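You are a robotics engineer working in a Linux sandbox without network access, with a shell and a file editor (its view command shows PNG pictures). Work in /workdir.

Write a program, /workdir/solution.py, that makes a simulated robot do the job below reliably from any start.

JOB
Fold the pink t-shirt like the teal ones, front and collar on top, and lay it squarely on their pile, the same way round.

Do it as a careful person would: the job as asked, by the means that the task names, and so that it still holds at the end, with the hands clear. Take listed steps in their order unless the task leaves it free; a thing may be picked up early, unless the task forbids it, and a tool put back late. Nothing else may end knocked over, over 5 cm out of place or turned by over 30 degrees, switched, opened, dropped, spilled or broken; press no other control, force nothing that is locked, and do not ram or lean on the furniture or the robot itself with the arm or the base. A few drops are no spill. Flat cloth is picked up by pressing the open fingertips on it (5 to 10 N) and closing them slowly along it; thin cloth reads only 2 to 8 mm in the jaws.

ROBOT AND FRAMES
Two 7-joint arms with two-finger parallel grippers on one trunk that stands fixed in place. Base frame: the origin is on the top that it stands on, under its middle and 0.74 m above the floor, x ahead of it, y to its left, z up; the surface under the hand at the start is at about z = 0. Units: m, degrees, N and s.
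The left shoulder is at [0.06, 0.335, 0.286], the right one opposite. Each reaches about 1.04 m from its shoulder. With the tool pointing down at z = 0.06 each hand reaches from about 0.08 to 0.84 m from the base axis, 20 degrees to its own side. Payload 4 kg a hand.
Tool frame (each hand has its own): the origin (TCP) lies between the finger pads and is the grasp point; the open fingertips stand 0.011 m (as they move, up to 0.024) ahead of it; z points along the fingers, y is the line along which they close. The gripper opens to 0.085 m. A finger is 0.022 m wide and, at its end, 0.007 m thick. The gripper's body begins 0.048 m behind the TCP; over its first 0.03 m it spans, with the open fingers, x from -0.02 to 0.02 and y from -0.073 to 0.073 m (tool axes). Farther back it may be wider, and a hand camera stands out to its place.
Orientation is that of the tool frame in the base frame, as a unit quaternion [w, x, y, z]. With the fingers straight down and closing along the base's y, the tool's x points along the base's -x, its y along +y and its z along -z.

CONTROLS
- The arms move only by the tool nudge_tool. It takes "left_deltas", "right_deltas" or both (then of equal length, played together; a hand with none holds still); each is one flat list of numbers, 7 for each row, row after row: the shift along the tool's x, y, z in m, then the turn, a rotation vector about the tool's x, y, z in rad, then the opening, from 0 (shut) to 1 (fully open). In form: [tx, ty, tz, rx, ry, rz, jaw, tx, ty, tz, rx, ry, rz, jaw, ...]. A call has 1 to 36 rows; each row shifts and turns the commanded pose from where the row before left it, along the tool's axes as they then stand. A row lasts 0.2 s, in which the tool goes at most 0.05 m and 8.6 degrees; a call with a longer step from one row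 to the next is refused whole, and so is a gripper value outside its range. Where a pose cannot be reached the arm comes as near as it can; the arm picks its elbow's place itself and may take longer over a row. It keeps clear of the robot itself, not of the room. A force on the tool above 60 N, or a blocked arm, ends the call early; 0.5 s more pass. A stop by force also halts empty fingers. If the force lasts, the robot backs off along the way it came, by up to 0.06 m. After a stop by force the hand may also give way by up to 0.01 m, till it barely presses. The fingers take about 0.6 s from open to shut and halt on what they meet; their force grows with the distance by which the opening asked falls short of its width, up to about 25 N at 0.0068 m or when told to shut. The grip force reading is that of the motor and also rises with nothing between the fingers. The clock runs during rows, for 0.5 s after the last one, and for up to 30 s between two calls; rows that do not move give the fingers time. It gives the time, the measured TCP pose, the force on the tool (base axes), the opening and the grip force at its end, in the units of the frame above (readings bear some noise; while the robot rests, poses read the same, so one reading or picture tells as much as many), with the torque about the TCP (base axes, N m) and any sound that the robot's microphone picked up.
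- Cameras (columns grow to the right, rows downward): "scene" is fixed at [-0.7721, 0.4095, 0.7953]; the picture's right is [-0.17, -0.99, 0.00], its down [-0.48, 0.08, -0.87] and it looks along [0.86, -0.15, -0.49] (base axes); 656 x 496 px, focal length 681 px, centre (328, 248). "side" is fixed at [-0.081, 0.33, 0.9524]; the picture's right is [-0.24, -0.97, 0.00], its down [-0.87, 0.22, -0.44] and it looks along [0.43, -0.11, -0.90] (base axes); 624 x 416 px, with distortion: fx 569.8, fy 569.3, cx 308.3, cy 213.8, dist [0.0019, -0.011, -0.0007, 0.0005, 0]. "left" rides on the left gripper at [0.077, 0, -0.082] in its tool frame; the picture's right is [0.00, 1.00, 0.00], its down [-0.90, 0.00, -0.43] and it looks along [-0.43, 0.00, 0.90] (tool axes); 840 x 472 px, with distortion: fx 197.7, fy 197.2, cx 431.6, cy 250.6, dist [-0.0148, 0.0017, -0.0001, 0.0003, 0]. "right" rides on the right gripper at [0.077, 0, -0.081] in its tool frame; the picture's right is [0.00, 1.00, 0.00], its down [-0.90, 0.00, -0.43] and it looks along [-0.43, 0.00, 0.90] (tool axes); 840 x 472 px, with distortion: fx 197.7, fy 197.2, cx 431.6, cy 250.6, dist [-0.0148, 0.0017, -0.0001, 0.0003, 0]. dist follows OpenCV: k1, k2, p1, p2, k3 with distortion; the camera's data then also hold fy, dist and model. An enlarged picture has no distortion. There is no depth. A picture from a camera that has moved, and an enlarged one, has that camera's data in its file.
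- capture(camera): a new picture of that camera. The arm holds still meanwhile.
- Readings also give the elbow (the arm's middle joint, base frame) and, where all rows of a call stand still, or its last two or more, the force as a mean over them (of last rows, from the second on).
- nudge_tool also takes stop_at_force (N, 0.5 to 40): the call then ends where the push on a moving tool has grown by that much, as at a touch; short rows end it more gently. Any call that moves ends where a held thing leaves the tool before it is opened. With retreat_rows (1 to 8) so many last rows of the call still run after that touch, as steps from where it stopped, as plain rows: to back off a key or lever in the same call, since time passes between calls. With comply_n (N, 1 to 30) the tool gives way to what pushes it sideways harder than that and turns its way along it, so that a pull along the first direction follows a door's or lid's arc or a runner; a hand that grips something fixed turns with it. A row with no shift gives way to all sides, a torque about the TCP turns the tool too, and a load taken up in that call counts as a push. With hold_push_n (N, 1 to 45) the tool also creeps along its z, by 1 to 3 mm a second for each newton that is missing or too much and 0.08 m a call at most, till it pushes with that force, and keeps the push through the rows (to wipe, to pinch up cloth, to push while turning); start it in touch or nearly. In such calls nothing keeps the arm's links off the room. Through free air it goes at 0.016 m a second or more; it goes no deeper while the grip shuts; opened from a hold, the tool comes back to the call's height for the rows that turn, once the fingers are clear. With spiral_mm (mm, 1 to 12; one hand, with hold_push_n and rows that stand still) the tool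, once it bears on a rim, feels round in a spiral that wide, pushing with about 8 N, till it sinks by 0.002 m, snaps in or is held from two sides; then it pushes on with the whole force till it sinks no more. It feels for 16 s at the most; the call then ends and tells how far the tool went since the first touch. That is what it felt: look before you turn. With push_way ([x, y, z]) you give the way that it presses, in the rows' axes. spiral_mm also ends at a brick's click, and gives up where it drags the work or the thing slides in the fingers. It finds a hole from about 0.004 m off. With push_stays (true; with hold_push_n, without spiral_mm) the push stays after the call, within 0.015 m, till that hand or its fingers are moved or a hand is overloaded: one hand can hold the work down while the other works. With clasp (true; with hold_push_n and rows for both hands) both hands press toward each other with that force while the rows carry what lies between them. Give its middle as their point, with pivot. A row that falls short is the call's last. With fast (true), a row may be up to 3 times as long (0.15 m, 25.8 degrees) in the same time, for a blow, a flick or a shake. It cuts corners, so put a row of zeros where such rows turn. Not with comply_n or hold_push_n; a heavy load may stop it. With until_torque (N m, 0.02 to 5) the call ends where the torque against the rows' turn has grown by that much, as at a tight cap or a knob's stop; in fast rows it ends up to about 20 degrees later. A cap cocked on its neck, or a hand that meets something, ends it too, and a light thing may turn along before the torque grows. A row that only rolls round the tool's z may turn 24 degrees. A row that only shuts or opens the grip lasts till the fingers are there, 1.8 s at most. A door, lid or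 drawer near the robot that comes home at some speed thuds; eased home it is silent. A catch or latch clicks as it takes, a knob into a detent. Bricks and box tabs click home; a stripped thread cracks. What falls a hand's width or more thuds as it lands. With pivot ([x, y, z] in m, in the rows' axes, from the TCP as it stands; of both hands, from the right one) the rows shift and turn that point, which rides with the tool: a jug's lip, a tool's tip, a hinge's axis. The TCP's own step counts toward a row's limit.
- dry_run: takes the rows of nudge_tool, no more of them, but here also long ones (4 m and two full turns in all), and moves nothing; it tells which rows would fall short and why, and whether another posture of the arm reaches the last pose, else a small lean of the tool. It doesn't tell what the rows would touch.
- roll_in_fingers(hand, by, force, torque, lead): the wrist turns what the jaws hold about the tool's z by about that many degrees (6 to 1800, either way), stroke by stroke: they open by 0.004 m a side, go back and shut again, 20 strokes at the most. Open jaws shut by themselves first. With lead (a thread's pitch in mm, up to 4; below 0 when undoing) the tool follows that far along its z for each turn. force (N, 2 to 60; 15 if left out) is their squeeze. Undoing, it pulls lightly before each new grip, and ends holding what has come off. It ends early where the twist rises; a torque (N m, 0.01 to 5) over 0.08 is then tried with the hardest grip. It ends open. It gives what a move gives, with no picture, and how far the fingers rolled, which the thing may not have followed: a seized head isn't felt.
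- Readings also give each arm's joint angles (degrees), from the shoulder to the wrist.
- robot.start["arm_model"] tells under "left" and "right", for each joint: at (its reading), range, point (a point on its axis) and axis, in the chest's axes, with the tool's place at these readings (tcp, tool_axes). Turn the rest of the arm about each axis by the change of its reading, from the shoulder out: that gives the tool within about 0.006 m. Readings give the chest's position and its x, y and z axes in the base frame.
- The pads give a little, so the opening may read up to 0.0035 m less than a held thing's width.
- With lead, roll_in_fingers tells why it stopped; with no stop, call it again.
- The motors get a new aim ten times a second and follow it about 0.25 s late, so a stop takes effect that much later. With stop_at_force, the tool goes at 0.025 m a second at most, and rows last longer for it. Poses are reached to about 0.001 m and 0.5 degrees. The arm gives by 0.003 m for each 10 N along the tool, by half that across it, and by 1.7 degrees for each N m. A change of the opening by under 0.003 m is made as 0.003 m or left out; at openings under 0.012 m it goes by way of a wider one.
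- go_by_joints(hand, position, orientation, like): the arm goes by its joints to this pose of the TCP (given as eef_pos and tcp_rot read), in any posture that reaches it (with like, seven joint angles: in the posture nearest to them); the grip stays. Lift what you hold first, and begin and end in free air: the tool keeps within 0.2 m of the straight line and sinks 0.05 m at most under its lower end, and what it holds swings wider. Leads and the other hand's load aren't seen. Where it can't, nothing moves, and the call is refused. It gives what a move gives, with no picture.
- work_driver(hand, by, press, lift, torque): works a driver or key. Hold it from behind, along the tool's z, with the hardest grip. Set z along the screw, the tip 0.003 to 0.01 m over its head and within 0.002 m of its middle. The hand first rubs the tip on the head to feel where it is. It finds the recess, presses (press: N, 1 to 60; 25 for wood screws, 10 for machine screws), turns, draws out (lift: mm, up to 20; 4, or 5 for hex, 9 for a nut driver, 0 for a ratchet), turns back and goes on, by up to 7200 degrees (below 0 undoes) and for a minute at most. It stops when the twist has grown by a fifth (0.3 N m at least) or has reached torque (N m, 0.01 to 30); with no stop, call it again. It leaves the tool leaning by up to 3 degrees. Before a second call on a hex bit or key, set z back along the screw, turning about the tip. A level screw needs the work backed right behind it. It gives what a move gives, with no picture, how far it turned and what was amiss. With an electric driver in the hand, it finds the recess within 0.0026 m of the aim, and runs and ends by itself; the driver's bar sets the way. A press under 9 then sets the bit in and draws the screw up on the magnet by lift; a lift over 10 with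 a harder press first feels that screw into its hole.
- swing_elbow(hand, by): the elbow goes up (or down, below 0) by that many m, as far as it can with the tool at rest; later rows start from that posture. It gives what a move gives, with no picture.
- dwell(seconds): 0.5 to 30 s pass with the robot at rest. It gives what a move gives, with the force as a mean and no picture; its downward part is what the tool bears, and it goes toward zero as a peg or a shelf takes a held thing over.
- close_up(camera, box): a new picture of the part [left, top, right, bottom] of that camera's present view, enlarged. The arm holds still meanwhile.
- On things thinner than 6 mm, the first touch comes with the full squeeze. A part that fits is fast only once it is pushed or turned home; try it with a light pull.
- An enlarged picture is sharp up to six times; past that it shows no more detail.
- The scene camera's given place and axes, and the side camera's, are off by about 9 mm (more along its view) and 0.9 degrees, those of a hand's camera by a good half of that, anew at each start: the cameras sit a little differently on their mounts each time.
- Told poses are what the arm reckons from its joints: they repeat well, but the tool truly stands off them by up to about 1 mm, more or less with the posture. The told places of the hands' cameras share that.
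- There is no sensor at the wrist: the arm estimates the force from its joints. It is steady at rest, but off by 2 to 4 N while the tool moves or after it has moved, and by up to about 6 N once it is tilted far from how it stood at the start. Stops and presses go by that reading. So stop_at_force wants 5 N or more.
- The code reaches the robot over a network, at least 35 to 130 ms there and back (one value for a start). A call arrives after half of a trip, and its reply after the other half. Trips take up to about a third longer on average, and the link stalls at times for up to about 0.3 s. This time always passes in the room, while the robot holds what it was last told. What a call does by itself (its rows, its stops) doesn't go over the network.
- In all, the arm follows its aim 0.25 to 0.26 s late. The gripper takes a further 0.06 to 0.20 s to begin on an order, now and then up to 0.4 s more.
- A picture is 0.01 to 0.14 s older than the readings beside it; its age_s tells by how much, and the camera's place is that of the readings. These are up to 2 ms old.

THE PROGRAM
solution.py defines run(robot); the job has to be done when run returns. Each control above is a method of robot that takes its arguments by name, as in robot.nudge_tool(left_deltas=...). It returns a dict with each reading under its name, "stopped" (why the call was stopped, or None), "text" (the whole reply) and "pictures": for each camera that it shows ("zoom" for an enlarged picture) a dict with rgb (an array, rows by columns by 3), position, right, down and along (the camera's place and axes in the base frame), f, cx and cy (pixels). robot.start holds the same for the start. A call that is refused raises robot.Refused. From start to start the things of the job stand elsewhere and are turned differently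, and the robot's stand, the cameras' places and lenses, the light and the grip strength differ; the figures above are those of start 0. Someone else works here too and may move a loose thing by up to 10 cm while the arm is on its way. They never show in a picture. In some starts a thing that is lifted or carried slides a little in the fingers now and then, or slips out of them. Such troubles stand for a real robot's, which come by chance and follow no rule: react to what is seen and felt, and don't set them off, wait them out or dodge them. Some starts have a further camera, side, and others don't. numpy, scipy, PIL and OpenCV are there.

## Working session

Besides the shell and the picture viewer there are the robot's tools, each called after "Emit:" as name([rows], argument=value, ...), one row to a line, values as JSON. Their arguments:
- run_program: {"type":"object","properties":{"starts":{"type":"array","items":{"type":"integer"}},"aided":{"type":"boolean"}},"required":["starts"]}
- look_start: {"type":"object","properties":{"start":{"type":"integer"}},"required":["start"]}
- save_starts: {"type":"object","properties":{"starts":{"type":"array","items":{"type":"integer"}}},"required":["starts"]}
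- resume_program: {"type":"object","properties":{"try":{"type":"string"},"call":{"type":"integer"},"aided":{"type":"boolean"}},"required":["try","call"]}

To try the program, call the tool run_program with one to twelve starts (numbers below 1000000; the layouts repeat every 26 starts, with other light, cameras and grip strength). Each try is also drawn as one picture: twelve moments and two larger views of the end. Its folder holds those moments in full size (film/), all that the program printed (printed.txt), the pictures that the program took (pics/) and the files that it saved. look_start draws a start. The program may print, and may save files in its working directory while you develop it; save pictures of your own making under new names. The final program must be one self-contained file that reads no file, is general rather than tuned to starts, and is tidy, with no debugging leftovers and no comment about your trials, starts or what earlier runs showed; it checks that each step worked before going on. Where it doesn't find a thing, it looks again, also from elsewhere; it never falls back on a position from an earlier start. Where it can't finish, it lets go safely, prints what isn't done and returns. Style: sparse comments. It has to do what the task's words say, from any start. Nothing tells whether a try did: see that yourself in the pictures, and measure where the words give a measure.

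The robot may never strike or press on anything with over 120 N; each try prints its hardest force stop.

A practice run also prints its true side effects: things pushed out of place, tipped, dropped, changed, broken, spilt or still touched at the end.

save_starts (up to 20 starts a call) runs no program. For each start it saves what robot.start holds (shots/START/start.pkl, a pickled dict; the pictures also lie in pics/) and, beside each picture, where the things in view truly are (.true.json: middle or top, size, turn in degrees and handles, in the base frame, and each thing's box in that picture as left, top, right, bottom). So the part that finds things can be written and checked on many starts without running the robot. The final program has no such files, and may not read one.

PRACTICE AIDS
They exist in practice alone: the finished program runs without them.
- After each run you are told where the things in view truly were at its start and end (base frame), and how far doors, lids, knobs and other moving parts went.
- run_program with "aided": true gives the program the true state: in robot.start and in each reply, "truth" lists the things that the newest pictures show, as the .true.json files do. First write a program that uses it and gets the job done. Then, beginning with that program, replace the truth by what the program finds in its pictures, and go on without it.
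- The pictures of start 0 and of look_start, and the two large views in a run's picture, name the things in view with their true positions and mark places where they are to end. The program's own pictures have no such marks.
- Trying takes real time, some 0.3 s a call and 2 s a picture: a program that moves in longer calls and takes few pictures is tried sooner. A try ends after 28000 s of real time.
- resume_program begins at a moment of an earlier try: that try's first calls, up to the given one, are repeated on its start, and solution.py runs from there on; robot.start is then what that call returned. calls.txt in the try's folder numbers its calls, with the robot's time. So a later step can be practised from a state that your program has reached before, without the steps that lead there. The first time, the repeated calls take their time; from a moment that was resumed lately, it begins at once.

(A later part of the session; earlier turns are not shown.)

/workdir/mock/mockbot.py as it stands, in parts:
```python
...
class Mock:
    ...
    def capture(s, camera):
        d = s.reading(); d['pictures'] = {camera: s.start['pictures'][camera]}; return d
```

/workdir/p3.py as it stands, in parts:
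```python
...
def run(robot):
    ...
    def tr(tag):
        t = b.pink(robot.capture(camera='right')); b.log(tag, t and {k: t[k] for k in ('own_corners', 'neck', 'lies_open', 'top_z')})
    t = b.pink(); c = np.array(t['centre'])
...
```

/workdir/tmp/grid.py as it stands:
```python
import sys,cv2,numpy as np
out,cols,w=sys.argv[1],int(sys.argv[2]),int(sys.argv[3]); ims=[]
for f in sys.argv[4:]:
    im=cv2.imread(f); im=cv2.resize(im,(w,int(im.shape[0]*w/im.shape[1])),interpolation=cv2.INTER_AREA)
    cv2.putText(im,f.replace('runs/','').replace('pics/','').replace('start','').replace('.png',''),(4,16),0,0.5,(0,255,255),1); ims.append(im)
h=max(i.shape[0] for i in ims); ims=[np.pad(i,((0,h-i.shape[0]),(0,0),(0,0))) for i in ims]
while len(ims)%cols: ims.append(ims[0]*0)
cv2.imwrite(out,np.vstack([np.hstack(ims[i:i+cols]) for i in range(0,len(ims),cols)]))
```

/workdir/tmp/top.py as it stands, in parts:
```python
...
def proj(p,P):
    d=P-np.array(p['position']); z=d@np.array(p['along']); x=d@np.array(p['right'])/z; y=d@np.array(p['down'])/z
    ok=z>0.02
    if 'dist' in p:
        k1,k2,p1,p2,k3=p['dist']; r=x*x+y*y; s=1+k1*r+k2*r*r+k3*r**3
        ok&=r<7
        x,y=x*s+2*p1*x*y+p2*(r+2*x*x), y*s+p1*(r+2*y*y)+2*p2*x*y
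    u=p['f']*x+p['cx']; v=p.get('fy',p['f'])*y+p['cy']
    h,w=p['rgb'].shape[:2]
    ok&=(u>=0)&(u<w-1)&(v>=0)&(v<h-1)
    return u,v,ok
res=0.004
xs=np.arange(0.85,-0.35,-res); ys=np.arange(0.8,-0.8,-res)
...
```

Emit:
run_program(starts=[0,1,3,6,8,11,12,16,18,20,22,24], aided=true)

```text
start 0: the program ran to its end; ended at 21 s after 12 calls; force stops 0; side effects: none; picture: runs/006_start0/film.png
truly, at the start (base frame, m): pink t-shirt middle [0.183, 0.16, 0.028], its own corners (two of the hem, then the upper outer ends) [[0.125, 0.19, 0.002], [0.136, 0.099, 0.002], [0.161, 0.066, 0.001], [0.156, 0.249, 0.001]], the middle of its top edge [0.277, 0.121, 0.002], 21% lying open; folded teal t-shirt middle [0.247, -0.147, 0.031], turned -65.0 degrees; folded teal t-shirt middle [0.255, -0.141, 0.01], turned -67.0 degrees
truly, at the end (base frame, m): pink t-shirt middle [0.183, 0.16, 0.028], its own corners (two of the hem, then the upper outer ends) [[0.125, 0.19, 0.002], [0.136, 0.099, 0.002], [0.161, 0.066, 0.001], [0.156, 0.249, 0.001]], the middle of its top edge [0.277, 0.121, 0.002], 21% lying open; folded teal t-shirt middle [0.247, -0.147, 0.031], turned -65.0 degrees; folded teal t-shirt middle [0.255, -0.141, 0.01], turned -67.0 degrees
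right True 7.9 1.0 left True 15.4 2.0 True 17.7 None True 21.3 None

start 1: the program ran to its end; ended at 22 s after 12 calls; force stops 0; side effects: none; picture: runs/006_start1/film.png
truly, at the start (base frame, m): pink t-shirt middle [0.205, -0.03, 0.028], its own corners (two of the hem, then the upper outer ends) [[0.27, -0.031, 0.002], [0.221, 0.046, 0.002], [0.184, 0.065, 0.001], [0.268, -0.098, 0.001]], the middle of its top edge [0.103, -0.034, 0.002], 20% lying open; folded teal t-shirt middle [0.295, 0.294, 0.031], turned 89.0 degrees; folded teal t-shirt middle [0.285, 0.292, 0.01], turned 87.0 degrees
truly, at the end (base frame, m): pink t-shirt middle [0.205, -0.03, 0.028], its own corners (two of the hem, then the upper outer ends) [[0.27, -0.031, 0.002], [0.221, 0.046, 0.002], [0.184, 0.065, 0.001], [0.268, -0.098, 0.001]], the middle of its top edge [0.103, -0.034, 0.002], 20% lying open; folded teal t-shirt middle [0.295, 0.294, 0.031], turned 89.0 degrees; folded teal t-shirt middle [0.285, 0.292, 0.01], turned 87.0 degrees
left True 8.3 1.0 right True 16.3 1.0 True 18.7 None True 22.2 None

start 3: the program ran to its end; ended at 21 s after 12 calls; force stops 0; side effects: none; picture: runs/006_start3/film.png
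truly, at the start (base frame, m): pink t-shirt middle [0.222, -0.273, 0.028], its own corners (two of the hem, then the upper outer ends) [[0.275, -0.312, 0.002], [0.278, -0.22, 0.002], [0.258, -0.184, 0.001], [0.235, -0.366, 0.001]], the middle of its top edge [0.135, -0.22, 0.002], 20% lying open; folded teal t-shirt middle [0.282, 0.097, 0.031], turned 87.0 degrees; folded teal t-shirt middle [0.272, 0.096, 0.01], turned 85.0 degrees
truly, at the end (base frame, m): pink t-shirt middle [0.222, -0.273, 0.028], its own corners (two of the hem, then the upper outer ends) [[0.275, -0.312, 0.002], [0.278, -0.22, 0.002], [0.258, -0.184, 0.001], [0.235, -0.366, 0.001]], the middle of its top edge [0.135, -0.22, 0.002], 20% lying open; folded teal t-shirt middle [0.282, 0.097, 0.031], turned 87.0 degrees; folded teal t-shirt middle [0.272, 0.096, 0.01], turned 85.0 degrees
left True 8.0 0.0 right True 15.4 1.0 True 17.7 None True 21.3 None

start 6: the program ran to its end; ended at 21 s after 12 calls; force stops 0; side effects: none; picture: runs/006_start6/film.png
truly, at the start (base frame, m): pink t-shirt middle [0.249, -0.205, 0.028], its own corners (two of the hem, then the upper outer ends) [[0.307, -0.235, 0.002], [0.296, -0.144, 0.002], [0.272, -0.111, 0.001], [0.276, -0.294, 0.001]], the middle of its top edge [0.155, -0.165, 0.002], 20% lying open; folded teal t-shirt middle [0.237, 0.098, 0.031], turned 76.0 degrees; folded teal t-shirt middle [0.228, 0.098, 0.01], turned 74.0 degrees
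truly, at the end (base frame, m): pink t-shirt middle [0.249, -0.205, 0.028], its own corners (two of the hem, then the upper outer ends) [[0.307, -0.235, 0.002], [0.296, -0.144, 0.002], [0.272, -0.111, 0.001], [0.276, -0.294, 0.001]], the middle of its top edge [0.155, -0.165, 0.002], 20% lying open; folded teal t-shirt middle [0.237, 0.098, 0.031], turned 76.0 degrees; folded teal t-shirt middle [0.228, 0.098, 0.01], turned 74.0 degrees
left True 8.2 1.0 right True 15.4 3.0 True 17.6 None True 21.0 None

start 8: the program ran to its end; ended at 22 s after 12 calls; force stops 0; side effects: none; picture: runs/006_start8/film.png
truly, at the start (base frame, m): pink t-shirt middle [0.205, -0.194, 0.028], its own corners (two of the hem, then the upper outer ends) [[0.27, -0.191, 0.002], [0.215, -0.117, 0.002], [0.178, -0.101, 0.001], [0.273, -0.258, 0.001]], the middle of its top edge [0.103, -0.206, 0.002], 20% lying open; folded teal t-shirt middle [0.269, 0.112, 0.031], turned 78.0 degrees; folded teal t-shirt middle [0.259, 0.113, 0.01], turned 75.0 degrees
truly, at the end (base frame, m): pink t-shirt middle [0.205, -0.194, 0.028], its own corners (two of the hem, then the upper outer ends) [[0.27, -0.191, 0.002], [0.215, -0.117, 0.002], [0.178, -0.101, 0.001], [0.273, -0.258, 0.001]], the middle of its top edge [0.103, -0.206, 0.002], 20% lying open; folded teal t-shirt middle [0.269, 0.112, 0.031], turned 78.0 degrees; folded teal t-shirt middle [0.259, 0.113, 0.01], turned 75.0 degrees
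left True 7.9 2.0 right True 15.3 2.0 True 17.9 None True 21.5 None

start 11: the program ran to its end; ended at 23 s after 12 calls; force stops 0; side effects: none; picture: runs/006_start11/film.png
truly, at the start (base frame, m): pink t-shirt middle [0.177, 0.015, 0.028], its own corners (two of the hem, then the upper outer ends) [[0.184, -0.05, 0.002], [0.254, 0.008, 0.002], [0.268, 0.047, 0.001], [0.117, -0.056, 0.001]], the middle of its top edge [0.16, 0.116, 0.002], 20% lying open; folded teal t-shirt middle [0.433, 0.31, 0.031], turned 20.0 degrees; folded teal t-shirt middle [0.424, 0.313, 0.01], turned 17.0 degrees
truly, at the end (base frame, m): pink t-shirt middle [0.177, 0.015, 0.028], its own corners (two of the hem, then the upper outer ends) [[0.184, -0.05, 0.002], [0.254, 0.008, 0.002], [0.268, 0.047, 0.001], [0.117, -0.056, 0.001]], the middle of its top edge [0.16, 0.116, 0.002], 20% lying open; folded teal t-shirt middle [0.433, 0.31, 0.031], turned 20.0 degrees; folded teal t-shirt middle [0.424, 0.313, 0.01], turned 17.0 degrees
left True 8.4 4.0 right True 16.8 4.0 True 19.0 None True 22.4 None

start 12: the program ran to its end; ended at 21 s after 12 calls; force stops 0; side effects: none; picture: runs/006_start12/film.png
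truly, at the start (base frame, m): pink t-shirt middle [0.177, 0.084, 0.028], its own corners (two of the hem, then the upper outer ends) [[0.114, 0.101, 0.002], [0.144, 0.014, 0.002], [0.175, -0.013, 0.001], [0.131, 0.165, 0.001]], the middle of its top edge [0.277, 0.065, 0.002], 21% lying open; wrapped brownie middle [0.705, 0.0, 0.014], turned -90.0 degrees; folded teal t-shirt middle [0.263, -0.307, 0.031], turned -92.0 degrees; folded teal t-shirt middle [0.273, -0.306, 0.01], turned -95.0 degrees
truly, at the end (base frame, m): pink t-shirt middle [0.177, 0.084, 0.028], its own corners (two of the hem, then the upper outer ends) [[0.114, 0.101, 0.002], [0.144, 0.014, 0.002], [0.175, -0.013, 0.001], [0.131, 0.165, 0.001]], the middle of its top edge [0.277, 0.065, 0.002], 21% lying open; folded teal t-shirt middle [0.263, -0.307, 0.031], turned -92.0 degrees; folded teal t-shirt middle [0.273, -0.306, 0.01], turned -95.0 degrees
right True 7.8 1.0 left True 15.3 4.0 True 17.5 None True 20.9 None

start 16: the program ran to its end; ended at 22 s after 12 calls; force stops 0; side effects: none; picture: runs/006_start16/film.png
truly, at the start (base frame, m): pink t-shirt middle [0.248, -0.128, 0.028], its own corners (two of the hem, then the upper outer ends) [[0.313, -0.14, 0.002], [0.276, -0.056, 0.002], [0.243, -0.032, 0.001], [0.3, -0.206, 0.001]], the middle of its top edge [0.147, -0.117, 0.002], 20% lying open; folded teal t-shirt middle [0.295, 0.147, 0.031], turned 90.0 degrees; folded teal t-shirt middle [0.285, 0.144, 0.01], turned 88.0 degrees
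truly, at the end (base frame, m): pink t-shirt middle [0.248, -0.128, 0.028], its own corners (two of the hem, then the upper outer ends) [[0.313, -0.14, 0.002], [0.276, -0.056, 0.002], [0.243, -0.032, 0.001], [0.3, -0.206, 0.001]], the middle of its top edge [0.147, -0.117, 0.002], 20% lying open; folded teal t-shirt middle [0.295, 0.147, 0.031], turned 90.0 degrees; folded teal t-shirt middle [0.285, 0.144, 0.01], turned 88.0 degrees
left True 8.2 3.0 right True 15.2 5.0 True 17.7 None True 21.4 None

start 18: the program ran to its end; ended at 22 s after 12 calls; force stops 0; side effects: none; picture: runs/006_start18/film.png
truly, at the start (base frame, m): pink t-shirt middle [0.24, 0.249, 0.028], its own corners (two of the hem, then the upper outer ends) [[0.175, 0.258, 0.002], [0.214, 0.176, 0.002], [0.248, 0.153, 0.001], [0.185, 0.325, 0.001]], the middle of its top edge [0.341, 0.241, 0.002], 21% lying open; wrapped brownie middle [0.705, 0.1, 0.014], turned -90.0 degrees; folded teal t-shirt middle [0.255, -0.118, 0.031], turned -110.0 degrees; folded teal t-shirt middle [0.264, -0.115, 0.01], turned -113.0 degrees
truly, at the end (base frame, m): pink t-shirt middle [0.24, 0.249, 0.028], its own corners (two of the hem, then the upper outer ends) [[0.175, 0.258, 0.002], [0.214, 0.176, 0.002], [0.248, 0.153, 0.001], [0.185, 0.325, 0.001]], the middle of its top edge [0.341, 0.241, 0.002], 21% lying open; folded teal t-shirt middle [0.255, -0.118, 0.031], turned -110.0 degrees; folded teal t-shirt middle [0.264, -0.115, 0.01], turned -113.0 degrees
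right True 7.9 3.0 left True 15.1 3.0 True 17.8 None True 21.4 None

start 20: the program ran to its end; ended at 21 s after 12 calls; force stops 0; side effects: none; picture: runs/006_start20/film.png
truly, at the start (base frame, m): pink t-shirt middle [0.238, 0.168, 0.028], its own corners (two of the hem, then the upper outer ends) [[0.173, 0.18, 0.002], [0.21, 0.096, 0.002], [0.243, 0.072, 0.001], [0.186, 0.246, 0.001]], the middle of its top edge [0.339, 0.157, 0.002], 21% lying open; folded teal t-shirt middle [0.217, -0.105, 0.031], turned -69.0 degrees; folded teal t-shirt middle [0.225, -0.096, 0.01], turned -71.0 degrees; wrapped brownie middle [0.705, 0.1, 0.014], turned -90.0 degrees
truly, at the end (base frame, m): pink t-shirt middle [0.238, 0.168, 0.028], its own corners (two of the hem, then the upper outer ends) [[0.173, 0.18, 0.002], [0.21, 0.096, 0.002], [0.243, 0.072, 0.001], [0.186, 0.246, 0.001]], the middle of its top edge [0.339, 0.157, 0.002], 21% lying open; folded teal t-shirt middle [0.217, -0.105, 0.031], turned -69.0 degrees; folded teal t-shirt middle [0.225, -0.096, 0.01], turned -71.0 degrees
right True 7.8 0.0 left True 15.0 3.0 True 17.2 None True 20.7 None

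start 22: the program ran to its end; ended at 22 s after 12 calls; force stops 0; side effects: none; picture: runs/006_start22/film.png
truly, at the start (base frame, m): pink t-shirt middle [0.25, -0.195, 0.028], its own corners (two of the hem, then the upper outer ends) [[0.315, -0.204, 0.002], [0.275, -0.122, 0.002], [0.241, -0.099, 0.001], [0.305, -0.271, 0.001]], the middle of its top edge [0.148, -0.188, 0.002], 21% lying open; folded teal t-shirt middle [0.26, 0.065, 0.031], turned 122.0 degrees; folded teal t-shirt middle [0.255, 0.06, 0.01], turned 120.0 degrees
truly, at the end (base frame, m): pink t-shirt middle [0.25, -0.195, 0.028], its own corners (two of the hem, then the upper outer ends) [[0.315, -0.204, 0.002], [0.275, -0.122, 0.002], [0.241, -0.099, 0.001], [0.305, -0.271, 0.001]], the middle of its top edge [0.148, -0.188, 0.002], 21% lying open; folded teal t-shirt middle [0.26, 0.065, 0.031], turned 122.0 degrees; folded teal t-shirt middle [0.255, 0.06, 0.01], turned 120.0 degrees
left True 8.2 2.0 right True 15.7 4.0 True 17.9 None True 21.4 None

start 24: the program ran to its end; ended at 22 s after 12 calls; force stops 0; side effects: none; picture: runs/006_start24/film.png
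truly, at the start (base frame, m): pink t-shirt middle [0.269, -0.014, 0.028], its own corners (two of the hem, then the upper outer ends) [[0.326, -0.045, 0.002], [0.317, 0.046, 0.002], [0.293, 0.079, 0.001], [0.294, -0.104, 0.001]], the middle of its top edge [0.176, 0.028, 0.002], 20% lying open; folded teal t-shirt middle [0.278, 0.312, 0.031], turned 65.0 degrees; folded teal t-shirt middle [0.269, 0.307, 0.01], turned 62.0 degrees
truly, at the end (base frame, m): pink t-shirt middle [0.269, -0.014, 0.028], its own corners (two of the hem, then the upper outer ends) [[0.326, -0.045, 0.002], [0.317, 0.046, 0.002], [0.293, 0.079, 0.001], [0.294, -0.104, 0.001]], the middle of its top edge [0.176, 0.028, 0.002], 20% lying open; folded teal t-shirt middle [0.278, 0.312, 0.031], turned 65.0 degrees; folded teal t-shirt middle [0.269, 0.307, 0.01], turned 62.0 degrees
left True 8.1 2.0 right True 16.3 1.0 True 18.6 None True 22.1 None
```

```bash
cd /workdir; ls runs/006_start3/pics; python tmp/grid.py tmp/m.jpg 2 840 $(ls runs/006_start3/pics/*.png | grep -v 000_)
```

```text
000_left.json
000_left.png
000_right.json
000_right.png
000_scene.json
000_scene.png
000_side.json
000_side.png
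005_left.json
005_left.png
006_right.json
006_right.png
007_zoom.json
007_zoom.png
008_zoom.json
008_zoom.png
010_left.json
010_left.png
011_right.json
011_right.png
014_left.json
014_left.png
015_right.json
015_right.png
```

View /workdir/tmp/m.jpg

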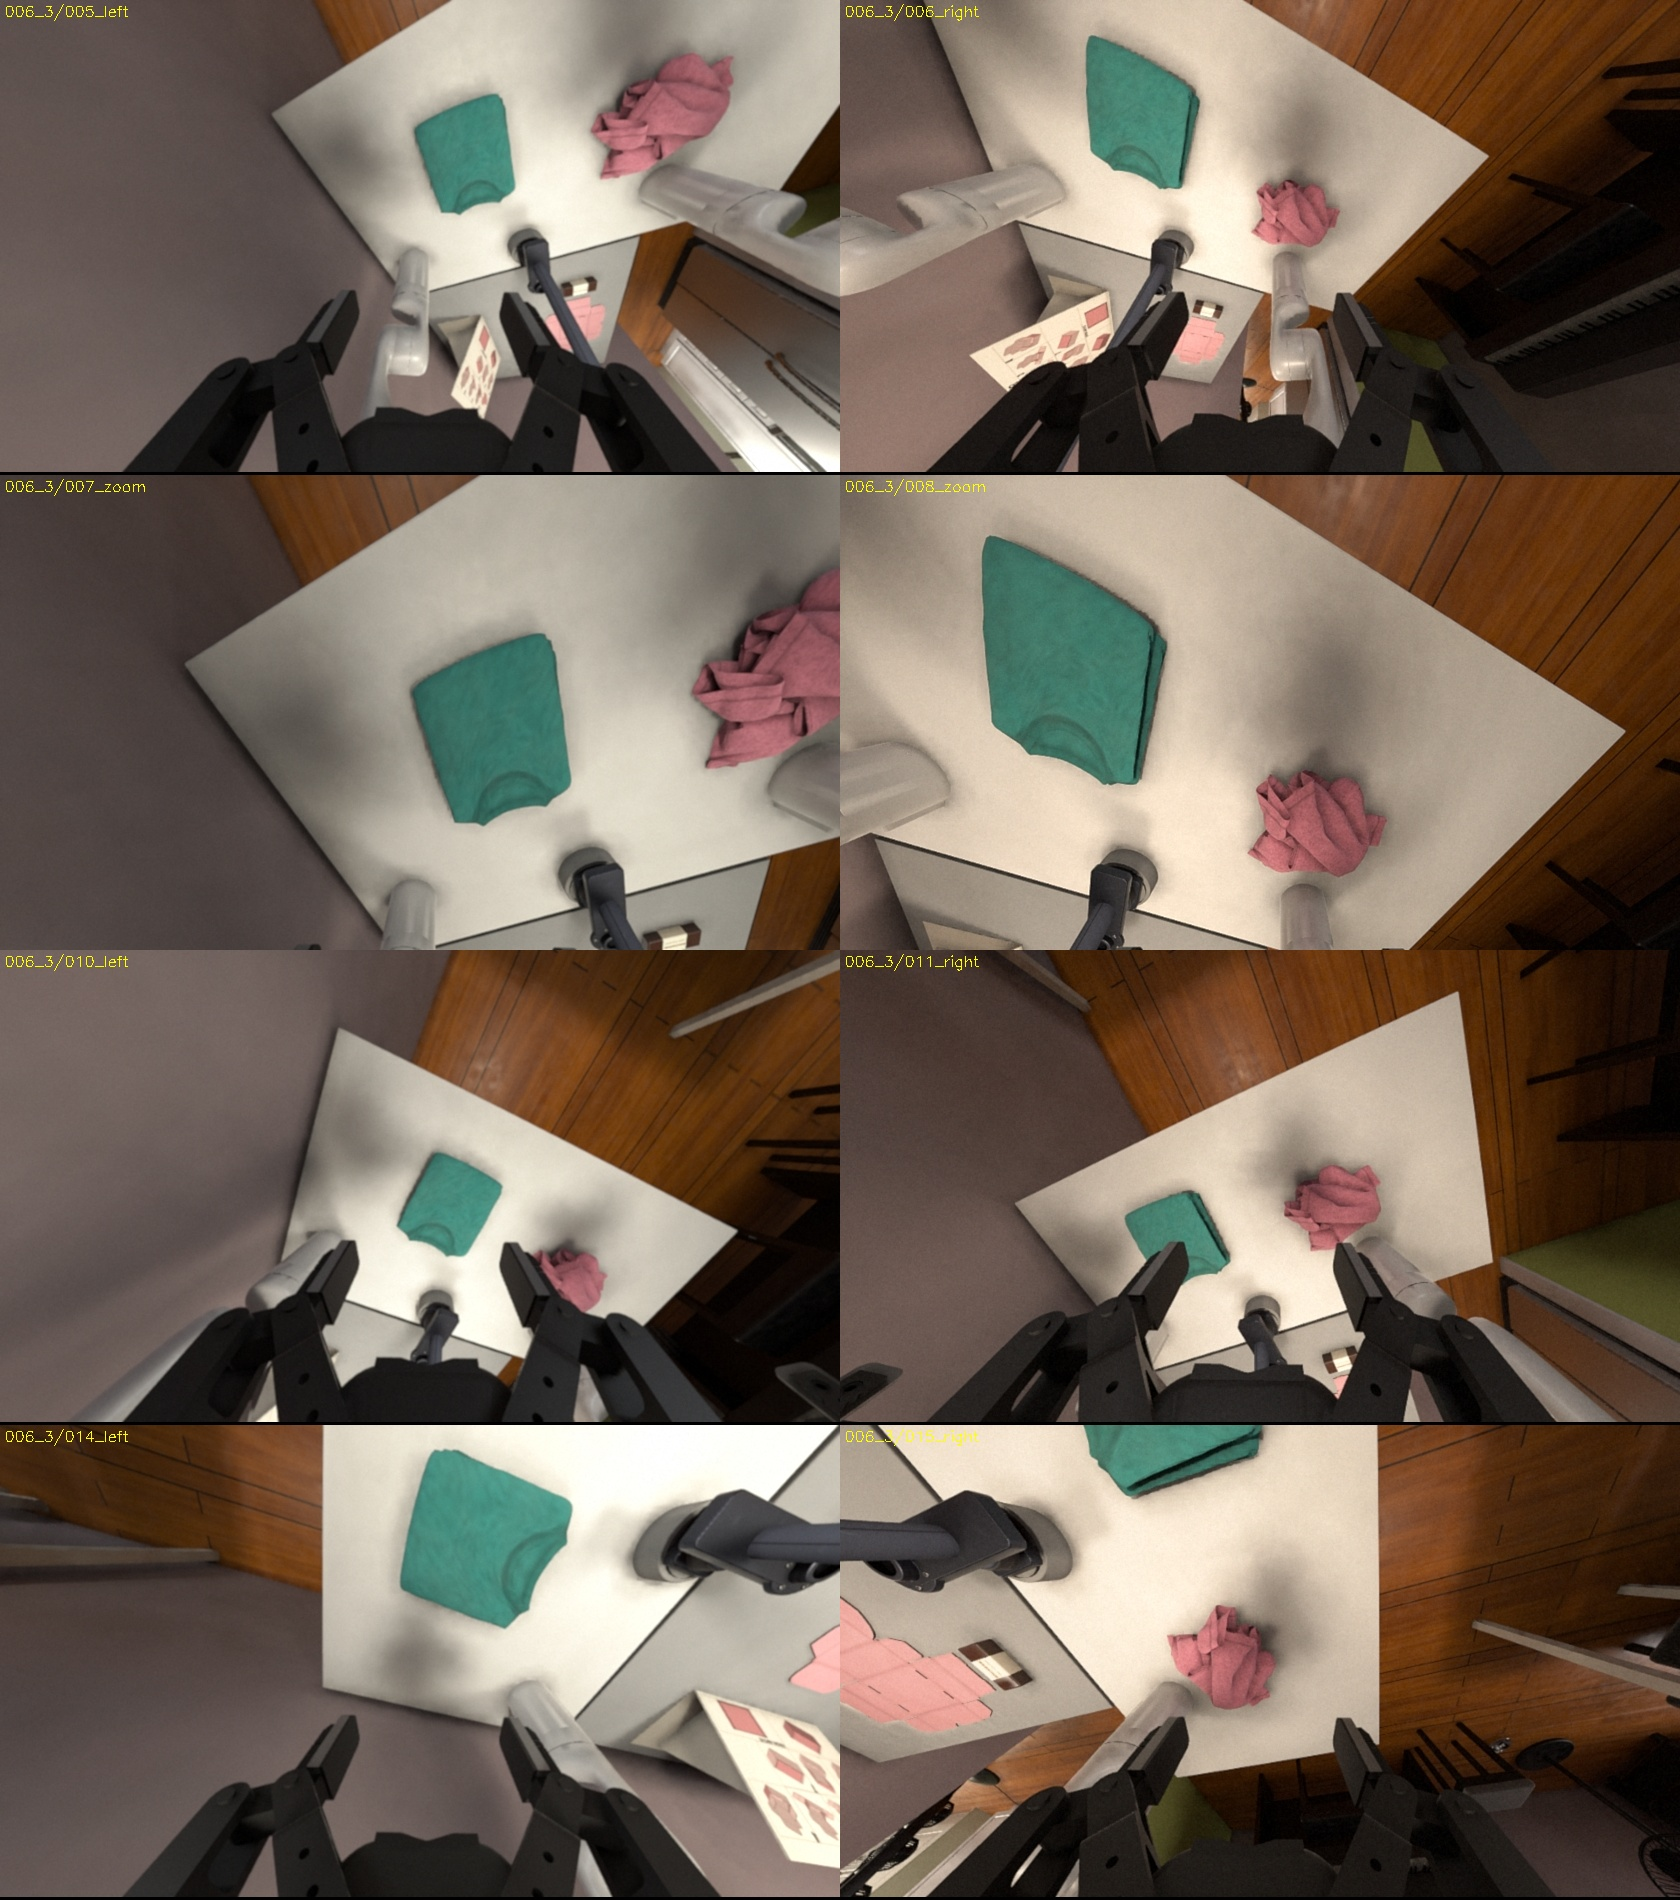

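```bash
cd /workdir; cat > tmp/heap.py <<'EOF'
import pickle,numpy as np,cv2
exec(open('tmp/top.py').read().split('res=0.004')[0])
ims=[]
for s in (3,6,22,18,20,24):
    out,st=pickle.load(open(f'runs/006_start{s}/looks.pkl','rb'))
    pk=[t for t in st['truth'] if 'own_corners' in t][0]
    c=np.array(pk['centre']); n=np.array(pk['neck'])-c; n[2]=0; n/=np.linalg.norm(n); m=np.array([n[1],-n[0],0])
    best=min([o for o in out if o[0].endswith('z')],key=lambda o:np.linalg.norm(np.array(o[1]['position'])[:2]-c[:2]))
    g=(np.arange(560)-280)*0.0005
    P=c*[1,1,0]+g[None,:,None]*m-g[:,None,None]*n+[0,0,0.003]
    u,v,ok=proj(best[1],P); im=cv2.remap(best[1]['rgb'],u.astype('f4'),v.astype('f4'),cv2.INTER_CUBIC)
    for k,q in enumerate(pk['own_corners']+[pk['neck']]):
        d=np.array(q)-c; xy=(int(280+d@m/0.0005),int(280-d@n/0.0005)); cv2.circle(im,xy,4,(0,0,255),1); cv2.putText(im,['h0','h1','s2','s3','n'][k],xy,0,0.5,(0,0,0),1)
    ims.append(im[...,::-1])
cv2.imwrite('tmp/m.jpg',np.vstack([np.hstack(ims[:3]),np.hstack(ims[3:])]))
print(pk)
EOF
python tmp/heap.py
```

```text
{'name': 'pink t-shirt', 'centre': [0.269, -0.014, 0.028], 'corners': [[0.341, -0.11, 0.013], [0.308, 0.091, 0.011], [0.165, 0.058, 0.008], [0.243, -0.11, 0.038]], 'top_z': 0.073, 'own_corners': [[0.326, -0.045, 0.002], [0.317, 0.046, 0.002], [0.293, 0.079, 0.001], [0.294, -0.104, 0.001]], 'lies_open': 0.2, 'neck': [0.176, 0.028, 0.002]}
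```

View /workdir/tmp/m.jpg

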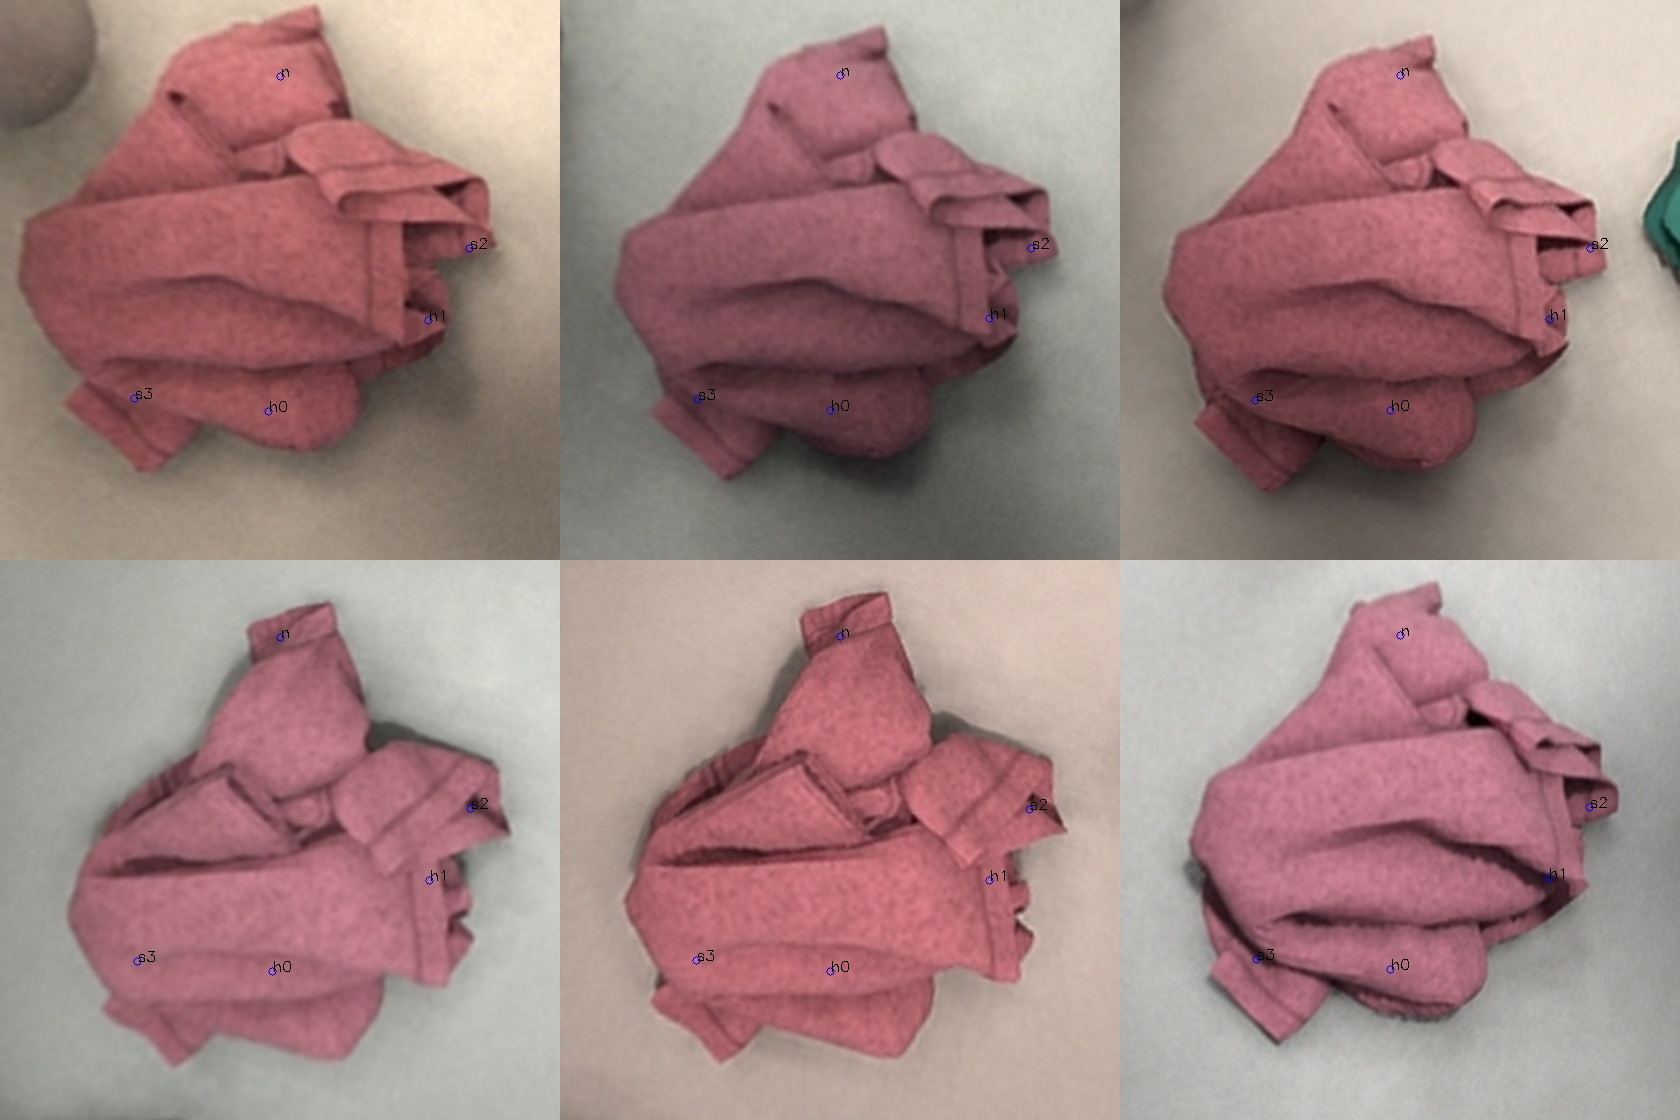

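```bash
cd /workdir; cat p3.py; cat runs/005_start4/calls.txt | cut -c1-150 | head -50; ls runs/005_start4 runs/005_start4/pics | head -40
```

```text
#            open, push, yaw, lay, shake
V = {1: (0.045, 0, 90, 'in', 0), 2: (0.06, 0, 90, 'in', 1), 4: (0.045, 7, 90, 'out', 0), 7: (0.06, 7, 90, 'out', 1),
     13: (0.045, 0, 0, 'in', 0), 14: (0.06, 7, 0, 'out', 1), 17: (0.035, 0, 90, 'side', 0), 19: (0.045, 7, 90, 'in', 1),
     21: (0.045, 0, 90, 'out', 1), 23: (0.06, 0, 0, 'in', 1), 24: (0.045, 0, 90, 'side', 1), 5: (0.035, 7, 90, 'in', 0)}
def run(robot):
    import os
    b = Bot(robot); print(os.getcwd())
    k = layout(b); w, push, yaw, lay, shake = V[k]; print('variant', k, V[k])
    def tr(tag):
        t = b.pink(robot.capture(camera='right')); b.log(tag, t and {k: t[k] for k in ('own_corners', 'neck', 'lies_open', 'top_z')})
    t = b.pink(); c = np.array(t['centre'])
    g = sorted(t['own_corners'][2:], key=lambda p: -p[1]); g = dict(zip(H, np.array(g)))
    for h in H:
        d = c - g[h]; d[2] = 0; g[h] = g[h] + 0.012 * d / np.linalg.norm(d); g[h][2] = 0
    R = {'left': down(yaw), 'right': down(-yaw)}
    b.joints('right', [0.35, -0.25, 0.25], R['right']); b.joints('left', [0.35, 0.15, 0.25], R['left'])
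    up = np.array([0, 0, 1.0]); j = w / 0.085
    b.move({h: (g[h] + up * 0.12, R[h], j) for h in H}); b.state('above'); robot.capture(camera='left'); tr('above')
    if push:
        b.move({h: (g[h] + up * (tip(w) + 0.008), R[h]) for h in H}, step=0.03); b.state('down')
        b.play({h: [(b.pos(h), b.rot(h), x) for x in [j] * 4 + list(np.linspace(j, 0, 7)[1:]) + [0, 0]] for h in H}, hold_push_n=push)
    else:
        b.move({h: (g[h] + up * (tip(w) + 0.001), R[h]) for h in H}, step=0.03); b.state('down')
        b.play({h: [(g[h] + up * (tip(x * 0.085) + 0.0005), R[h], x) for x in list(np.linspace(j, 0, 7)[1:]) + [0, 0]] for h in H})
    b.state('shut')
    x0 = {'in': 0.6, 'out': 0.25, 'side': 0.3}[lay]; yc = -0.06
    R = {'left': down(yaw, -20 if yaw else 0), 'right': down(-yaw, -20 if yaw else 0)}
    b.move({h: (g[h] + up * 0.25, R[h]) for h in H}); b.state('up')
    sg = {'left': 1, 'right': -1}
    def at(x, z, span): return {h: ([x, yc + sg[h] * span / 2, z], R[h]) for h in H}
    b.move(at(0.36, 0.47, 0.36)); b.state('0.36'); tr('hang')
    f0 = b.last['left_contact_force'][1] - b.last['right_contact_force'][1]
    for span in np.arange(0.40, 0.66, 0.03):
        b.move(at(0.36, 0.47, span))
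        f = (b.last['left_contact_force'][1] - b.last['right_contact_force'][1] - f0) / 2
        b.log('span', span, f, b.last['left_opening'], b.last['right_opening'], b.pink())
        if abs(f) > 5 or min(b.last['left_opening'], b.last['right_opening']) < 0.0005: break
    b.state('stretched'); span -= 0.025
    b.move(at(0.36, 0.47, span)); robot.capture(camera='scene'); tr('stretched')
    if shake:
        seq = [(0.42, 0.47), (0.30, 0.47), (0.42, 0.47), (0.30, 0.47), (0.36, 0.47)]
        b.play({h: [at(x, z, span)[h] + (0,) for x, z in seq] for h in H}, fast=True); b.state('shaken'); robot.capture(camera='scene'); tr('shaken')
    if lay == 'in':
        b.move(at(0.56, 0.36, span)); b.move(at(0.52, 0.15, span)); b.state('over'); robot.capture(camera='scene')
        b.move(at(0.40, 0.06, span)); b.move(at(0.2, 0.035, span))
    elif lay == 'out':
        b.move(at(0.17, 0.42, span)); b.state('over'); robot.capture(camera='scene')
        b.move(at(0.45, 0.12, span)); b.move(at(0.51, 0.035, span))
    else:
        def at2(a, cy, z):
            u = np.array([-np.sin(np.radians(a)), np.cos(np.radians(a)), 0])
            return {h: (np.array([0.33, cy, z]) + sg[h] * u * span / 2, Rot.from_euler('z', a, degrees=True) * R[h]) for h in H}
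        b.move(at2(0, 0.0, 0.47)); b.move(at2(30, 0.0, 0.45)); b.state('over'); robot.capture(camera='scene')
        b.move({h: (b.pos(h) + [0.17, 0.1, -0.3], None) for h in H}, step=0.04)
        b.move({h: (b.pos(h) + [0.0, 0.0, -0.11], None) for h in H})
    b.state('laid')
    b.move({h: (None, None, 0.5) for h in H}, n=3)
    b.move({h: (b.pos(h) + [0, 0, 0.1], None) for h in H}); b.state('open')
    b.move({'left': ([0.33, 0.25, 0.35], down(45), 1), 'right': ([0.33, -0.1, 0.35], down(0, 15), 1)}); b.state('look')
    robot.capture(camera='scene'); robot.capture(camera='left'); tr('end')
    p = b.shot('right', [220, 0, 640, 300])
1 3.7 s go_by_joints
2 17.6 s go_by_joints
3 19.4 s nudge_tool
4 19.6 s capture
5 19.7 s capture
6 21.2 s nudge_tool
7 30.2 s nudge_tool
8 32.0 s nudge_tool
9 33.6 s nudge_tool
10 33.8 s capture
11 34.8 s nudge_tool
12 35.7 s nudge_tool
13 35.8 s capture
14 36.0 s capture
15 38.4 s nudge_tool
16 38.5 s capture
17 41.9 s nudge_tool
18 43.3 s nudge_tool
19 45.3 s nudge_tool
20 47.3 s nudge_tool
21 50.4 s nudge_tool
22 50.6 s capture
23 50.7 s capture
24 50.9 s capture
25 51.0 s close_up
runs/005_start4:
calls.txt
film
film.png
pics
printed.txt
solution.py

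runs/005_start4/pics:
000_left.json
000_left.png
000_right.json
000_right.png
000_scene.json
000_scene.png
000_side.json
000_side.png
005_left.json
005_left.png
006_right.json
006_right.png
012_right.json
012_right.png
016_scene.json
016_scene.png
017_right.json
017_right.png
019_scene.json
019_scene.png
027_scene.json
027_scene.png
028_left.json
028_left.png
029_right.json
029_right.png
030_zoom.json
030_zoom.png
```

```bash
cd /workdir; cat > solution.py <<'EOF'
import time, os
def run(robot):
    t = time.time()
    for _ in range(6): robot.capture(camera='left')
    print(os.getcwd(), round(t % 1000, 1), round(time.time() % 1000, 1), sorted(robot.start))
EOF
```

```text
(no output)
```

Emit:
resume_program(try="006_start1", call=2)

```text
start 1: the program ran to its end; ended at 17 s after 6 calls; force stops 0; side effects: none; picture: runs/007_start1/film.png
truly, at the start (base frame, m): pink t-shirt middle [0.205, -0.03, 0.028], its own corners (two of the hem, then the upper outer ends) [[0.27, -0.031, 0.002], [0.221, 0.046, 0.002], [0.184, 0.065, 0.001], [0.268, -0.098, 0.001]], the middle of its top edge [0.103, -0.034, 0.002], 20% lying open; folded teal t-shirt middle [0.295, 0.294, 0.031], turned 89.0 degrees; folded teal t-shirt middle [0.285, 0.292, 0.01], turned 87.0 degrees
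truly, at the end (base frame, m): pink t-shirt middle [0.205, -0.03, 0.028], its own corners (two of the hem, then the upper outer ends) [[0.27, -0.031, 0.002], [0.221, 0.046, 0.002], [0.184, 0.065, 0.001], [0.268, -0.098, 0.001]], the middle of its top edge [0.103, -0.034, 0.002], 20% lying open; folded teal t-shirt middle [0.295, 0.294, 0.031], turned 89.0 degrees; folded teal t-shirt middle [0.285, 0.292, 0.01], turned 87.0 degrees
/workdir/runs/007_start1 217.7 225.9 ['arm_model', 'chest axes', 'chest position', 'left_contact_force', 'left_eef_pos', 'left_elbow', 'left_gripper_force', 'left_joint angles', 'left_opening', 'left_tcp_rot', 'left_wrist_torque', 'pictures', 'right_contact_force', 'right_eef_pos', 'right_elbow', 'right_gripper_force', 'right_joint angles', 'right_opening', 'right_tcp_rot', 'right_wrist_torque', 'stopped', 't', 'text']
```

Emit:
resume_program(try="006_start3", call=2)

```text
start 3: the program ran to its end; ended at 16 s after 6 calls; force stops 0; side effects: none; picture: runs/008_start3/film.png
truly, at the start (base frame, m): pink t-shirt middle [0.222, -0.273, 0.028], its own corners (two of the hem, then the upper outer ends) [[0.275, -0.312, 0.002], [0.278, -0.22, 0.002], [0.258, -0.184, 0.001], [0.235, -0.366, 0.001]], the middle of its top edge [0.135, -0.22, 0.002], 20% lying open; folded teal t-shirt middle [0.282, 0.097, 0.031], turned 87.0 degrees; folded teal t-shirt middle [0.272, 0.096, 0.01], turned 85.0 degrees
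truly, at the end (base frame, m): pink t-shirt middle [0.222, -0.273, 0.028], its own corners (two of the hem, then the upper outer ends) [[0.275, -0.312, 0.002], [0.278, -0.22, 0.002], [0.258, -0.184, 0.001], [0.235, -0.366, 0.001]], the middle of its top edge [0.135, -0.22, 0.002], 20% lying open; folded teal t-shirt middle [0.282, 0.097, 0.031], turned 87.0 degrees; folded teal t-shirt middle [0.272, 0.096, 0.01], turned 85.0 degrees
/workdir/runs/008_start3 314.9 323.8 ['arm_model', 'chest axes', 'chest position', 'left_contact_force', 'left_eef_pos', 'left_elbow', 'left_gripper_force', 'left_joint angles', 'left_opening', 'left_tcp_rot', 'left_wrist_torque', 'pictures', 'right_contact_force', 'right_eef_pos', 'right_elbow', 'right_gripper_force', 'right_joint angles', 'right_opening', 'right_tcp_rot', 'right_wrist_torque', 'stopped', 't', 'text']
```

```bash
ls /workdir/runs | tail -4
```

```text
006_start6
006_start8
007_start1
008_start3
```

```bash
cd /workdir; for s in 1 2 4 5 7 13 14 17 19 21 23 24; do echo $s $(grep -a "end" runs/005_start$s/printed.txt | tail -1 | cut -c1-220); done; python tmp/grid.py tmp/m.jpg 3 560 runs/005_start*/pics/*zoom.png
```

```text
1 [67.8|727] end {'own_corners': [[0.492, -0.21, -0.05], [0.487, 0.098, -0.1], [0.299, 0.187, 0.014], [0.264, -0.212, 0.007]], 'neck': [0.352, -0.018, 0.002], 'lies_open': 0.53, 'top_z': 0.043}
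2
4 [50.4|654] end {'own_corners': [[0.351, 0.149, 0.001], [0.48, 0.123, 0.014], [0.503, 0.136, 0.006], [0.221, 0.065, 0.001]], 'neck': [0.316, 0.153, 0.002], 'lies_open': 0.31, 'top_z': 0.065}
5 [61.6|648] end {'own_corners': [[0.343, 0.14, 0.002], [0.477, 0.152, 0.004], [0.281, 0.121, 0.021], [0.324, 0.087, 0.001]], 'neck': [0.495, 0.141, 0.044], 'lies_open': 0.2, 'top_z': 0.072}
7
13 [58.2|753] end {'own_corners': [[0.5, -0.221, 0.006], [0.419, -0.109, 0.021], [0.173, 0.006, 0.008], [0.367, -0.2, 0.003]], 'neck': [0.354, 0.021, 0.002], 'lies_open': 0.51, 'top_z': 0.045}
14
17 [53.3|541] end {'own_corners': [[0.368, 0.1, 0.002], [0.286, 0.145, 0.039], [0.427, 0.287, 0.013], [0.254, 0.131, 0.001]], 'neck': [0.355, 0.207, 0.002], 'lies_open': 0.27, 'top_z': 0.062}
19
21
23
24
```

View /workdir/tmp/m.jpg

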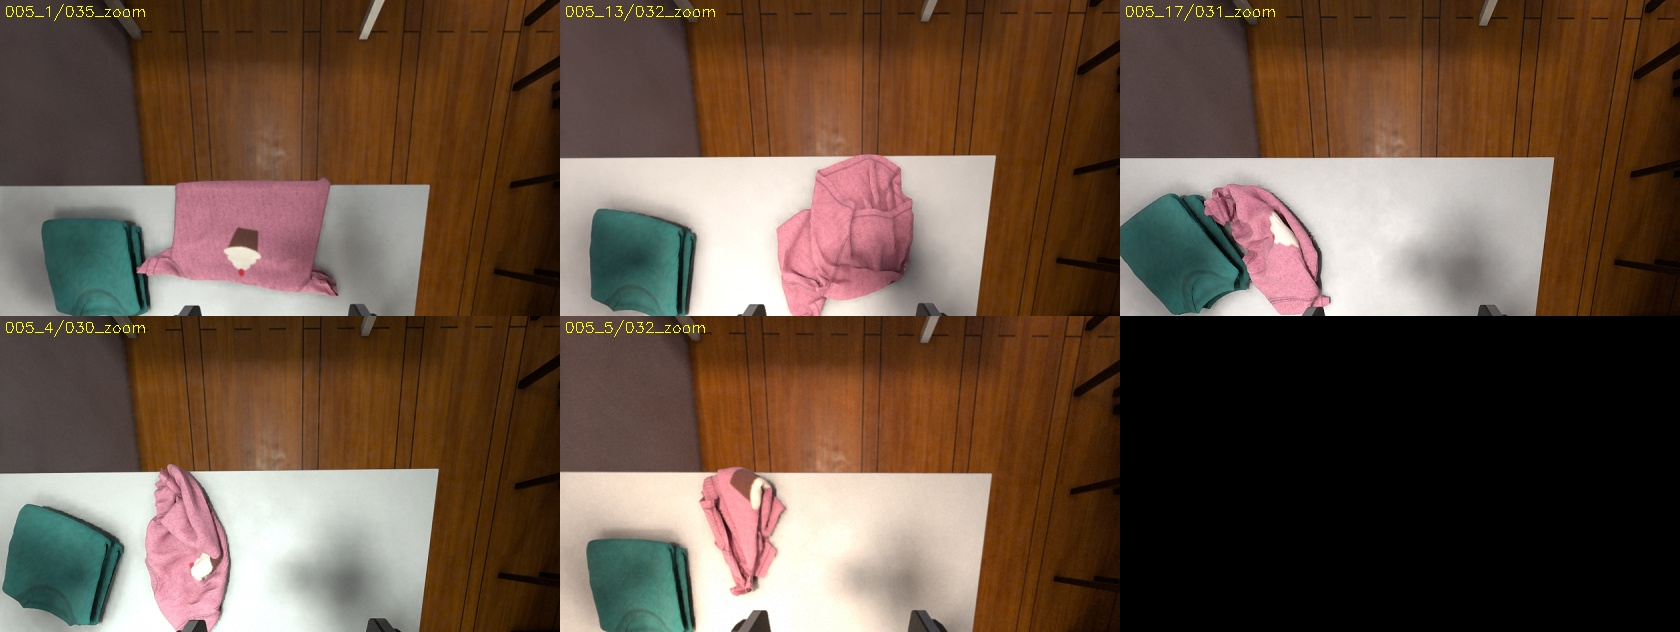

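```bash
cd /workdir; cat > tmp/ortho.py <<'EOF'
import json,sys,numpy as np,cv2
exec(open('/workdir/tmp/top.py').read().split('res=0.004')[0])
def load(f):
    p=json.load(open(f.replace('.png','.json'))); p['rgb']=cv2.imread(f); return p
def ortho(p,x0=0.6,x1=-0.05,y0=0.45,y1=-0.5,res=0.001,z=0.003,grid=True):
    X,Y=np.meshgrid(np.arange(x0,x1,-res),np.arange(y0,y1,-res),indexing='ij')
    u,v,ok=proj(p,np.stack([X,Y,X*0+z],-1)); im=cv2.remap(p['rgb'],u.astype('f4'),v.astype('f4'),cv2.INTER_CUBIC); im[~ok]=0
    if grid:
        for gx in np.arange(-1,1,0.05):
            for gy in np.arange(-1,1,0.05):
                big=abs(round(gx*10)-gx*10)<1e-6 and abs(round(gy*10)-gy*10)<1e-6
                cv2.circle(im,(int(round((y0-gy)/res)),int(round((x0-gx)/res))),2 if big else 1,(255,0,0),-1)
    return im
if __name__=='__main__':
    cv2.imwrite('tmp/m.jpg',ortho(load(sys.argv[1]),0.6,0.1,0.4,-0.4))
EOF
python tmp/ortho.py runs/005_start1/pics/035_zoom.png
```

```text
(no output)
```

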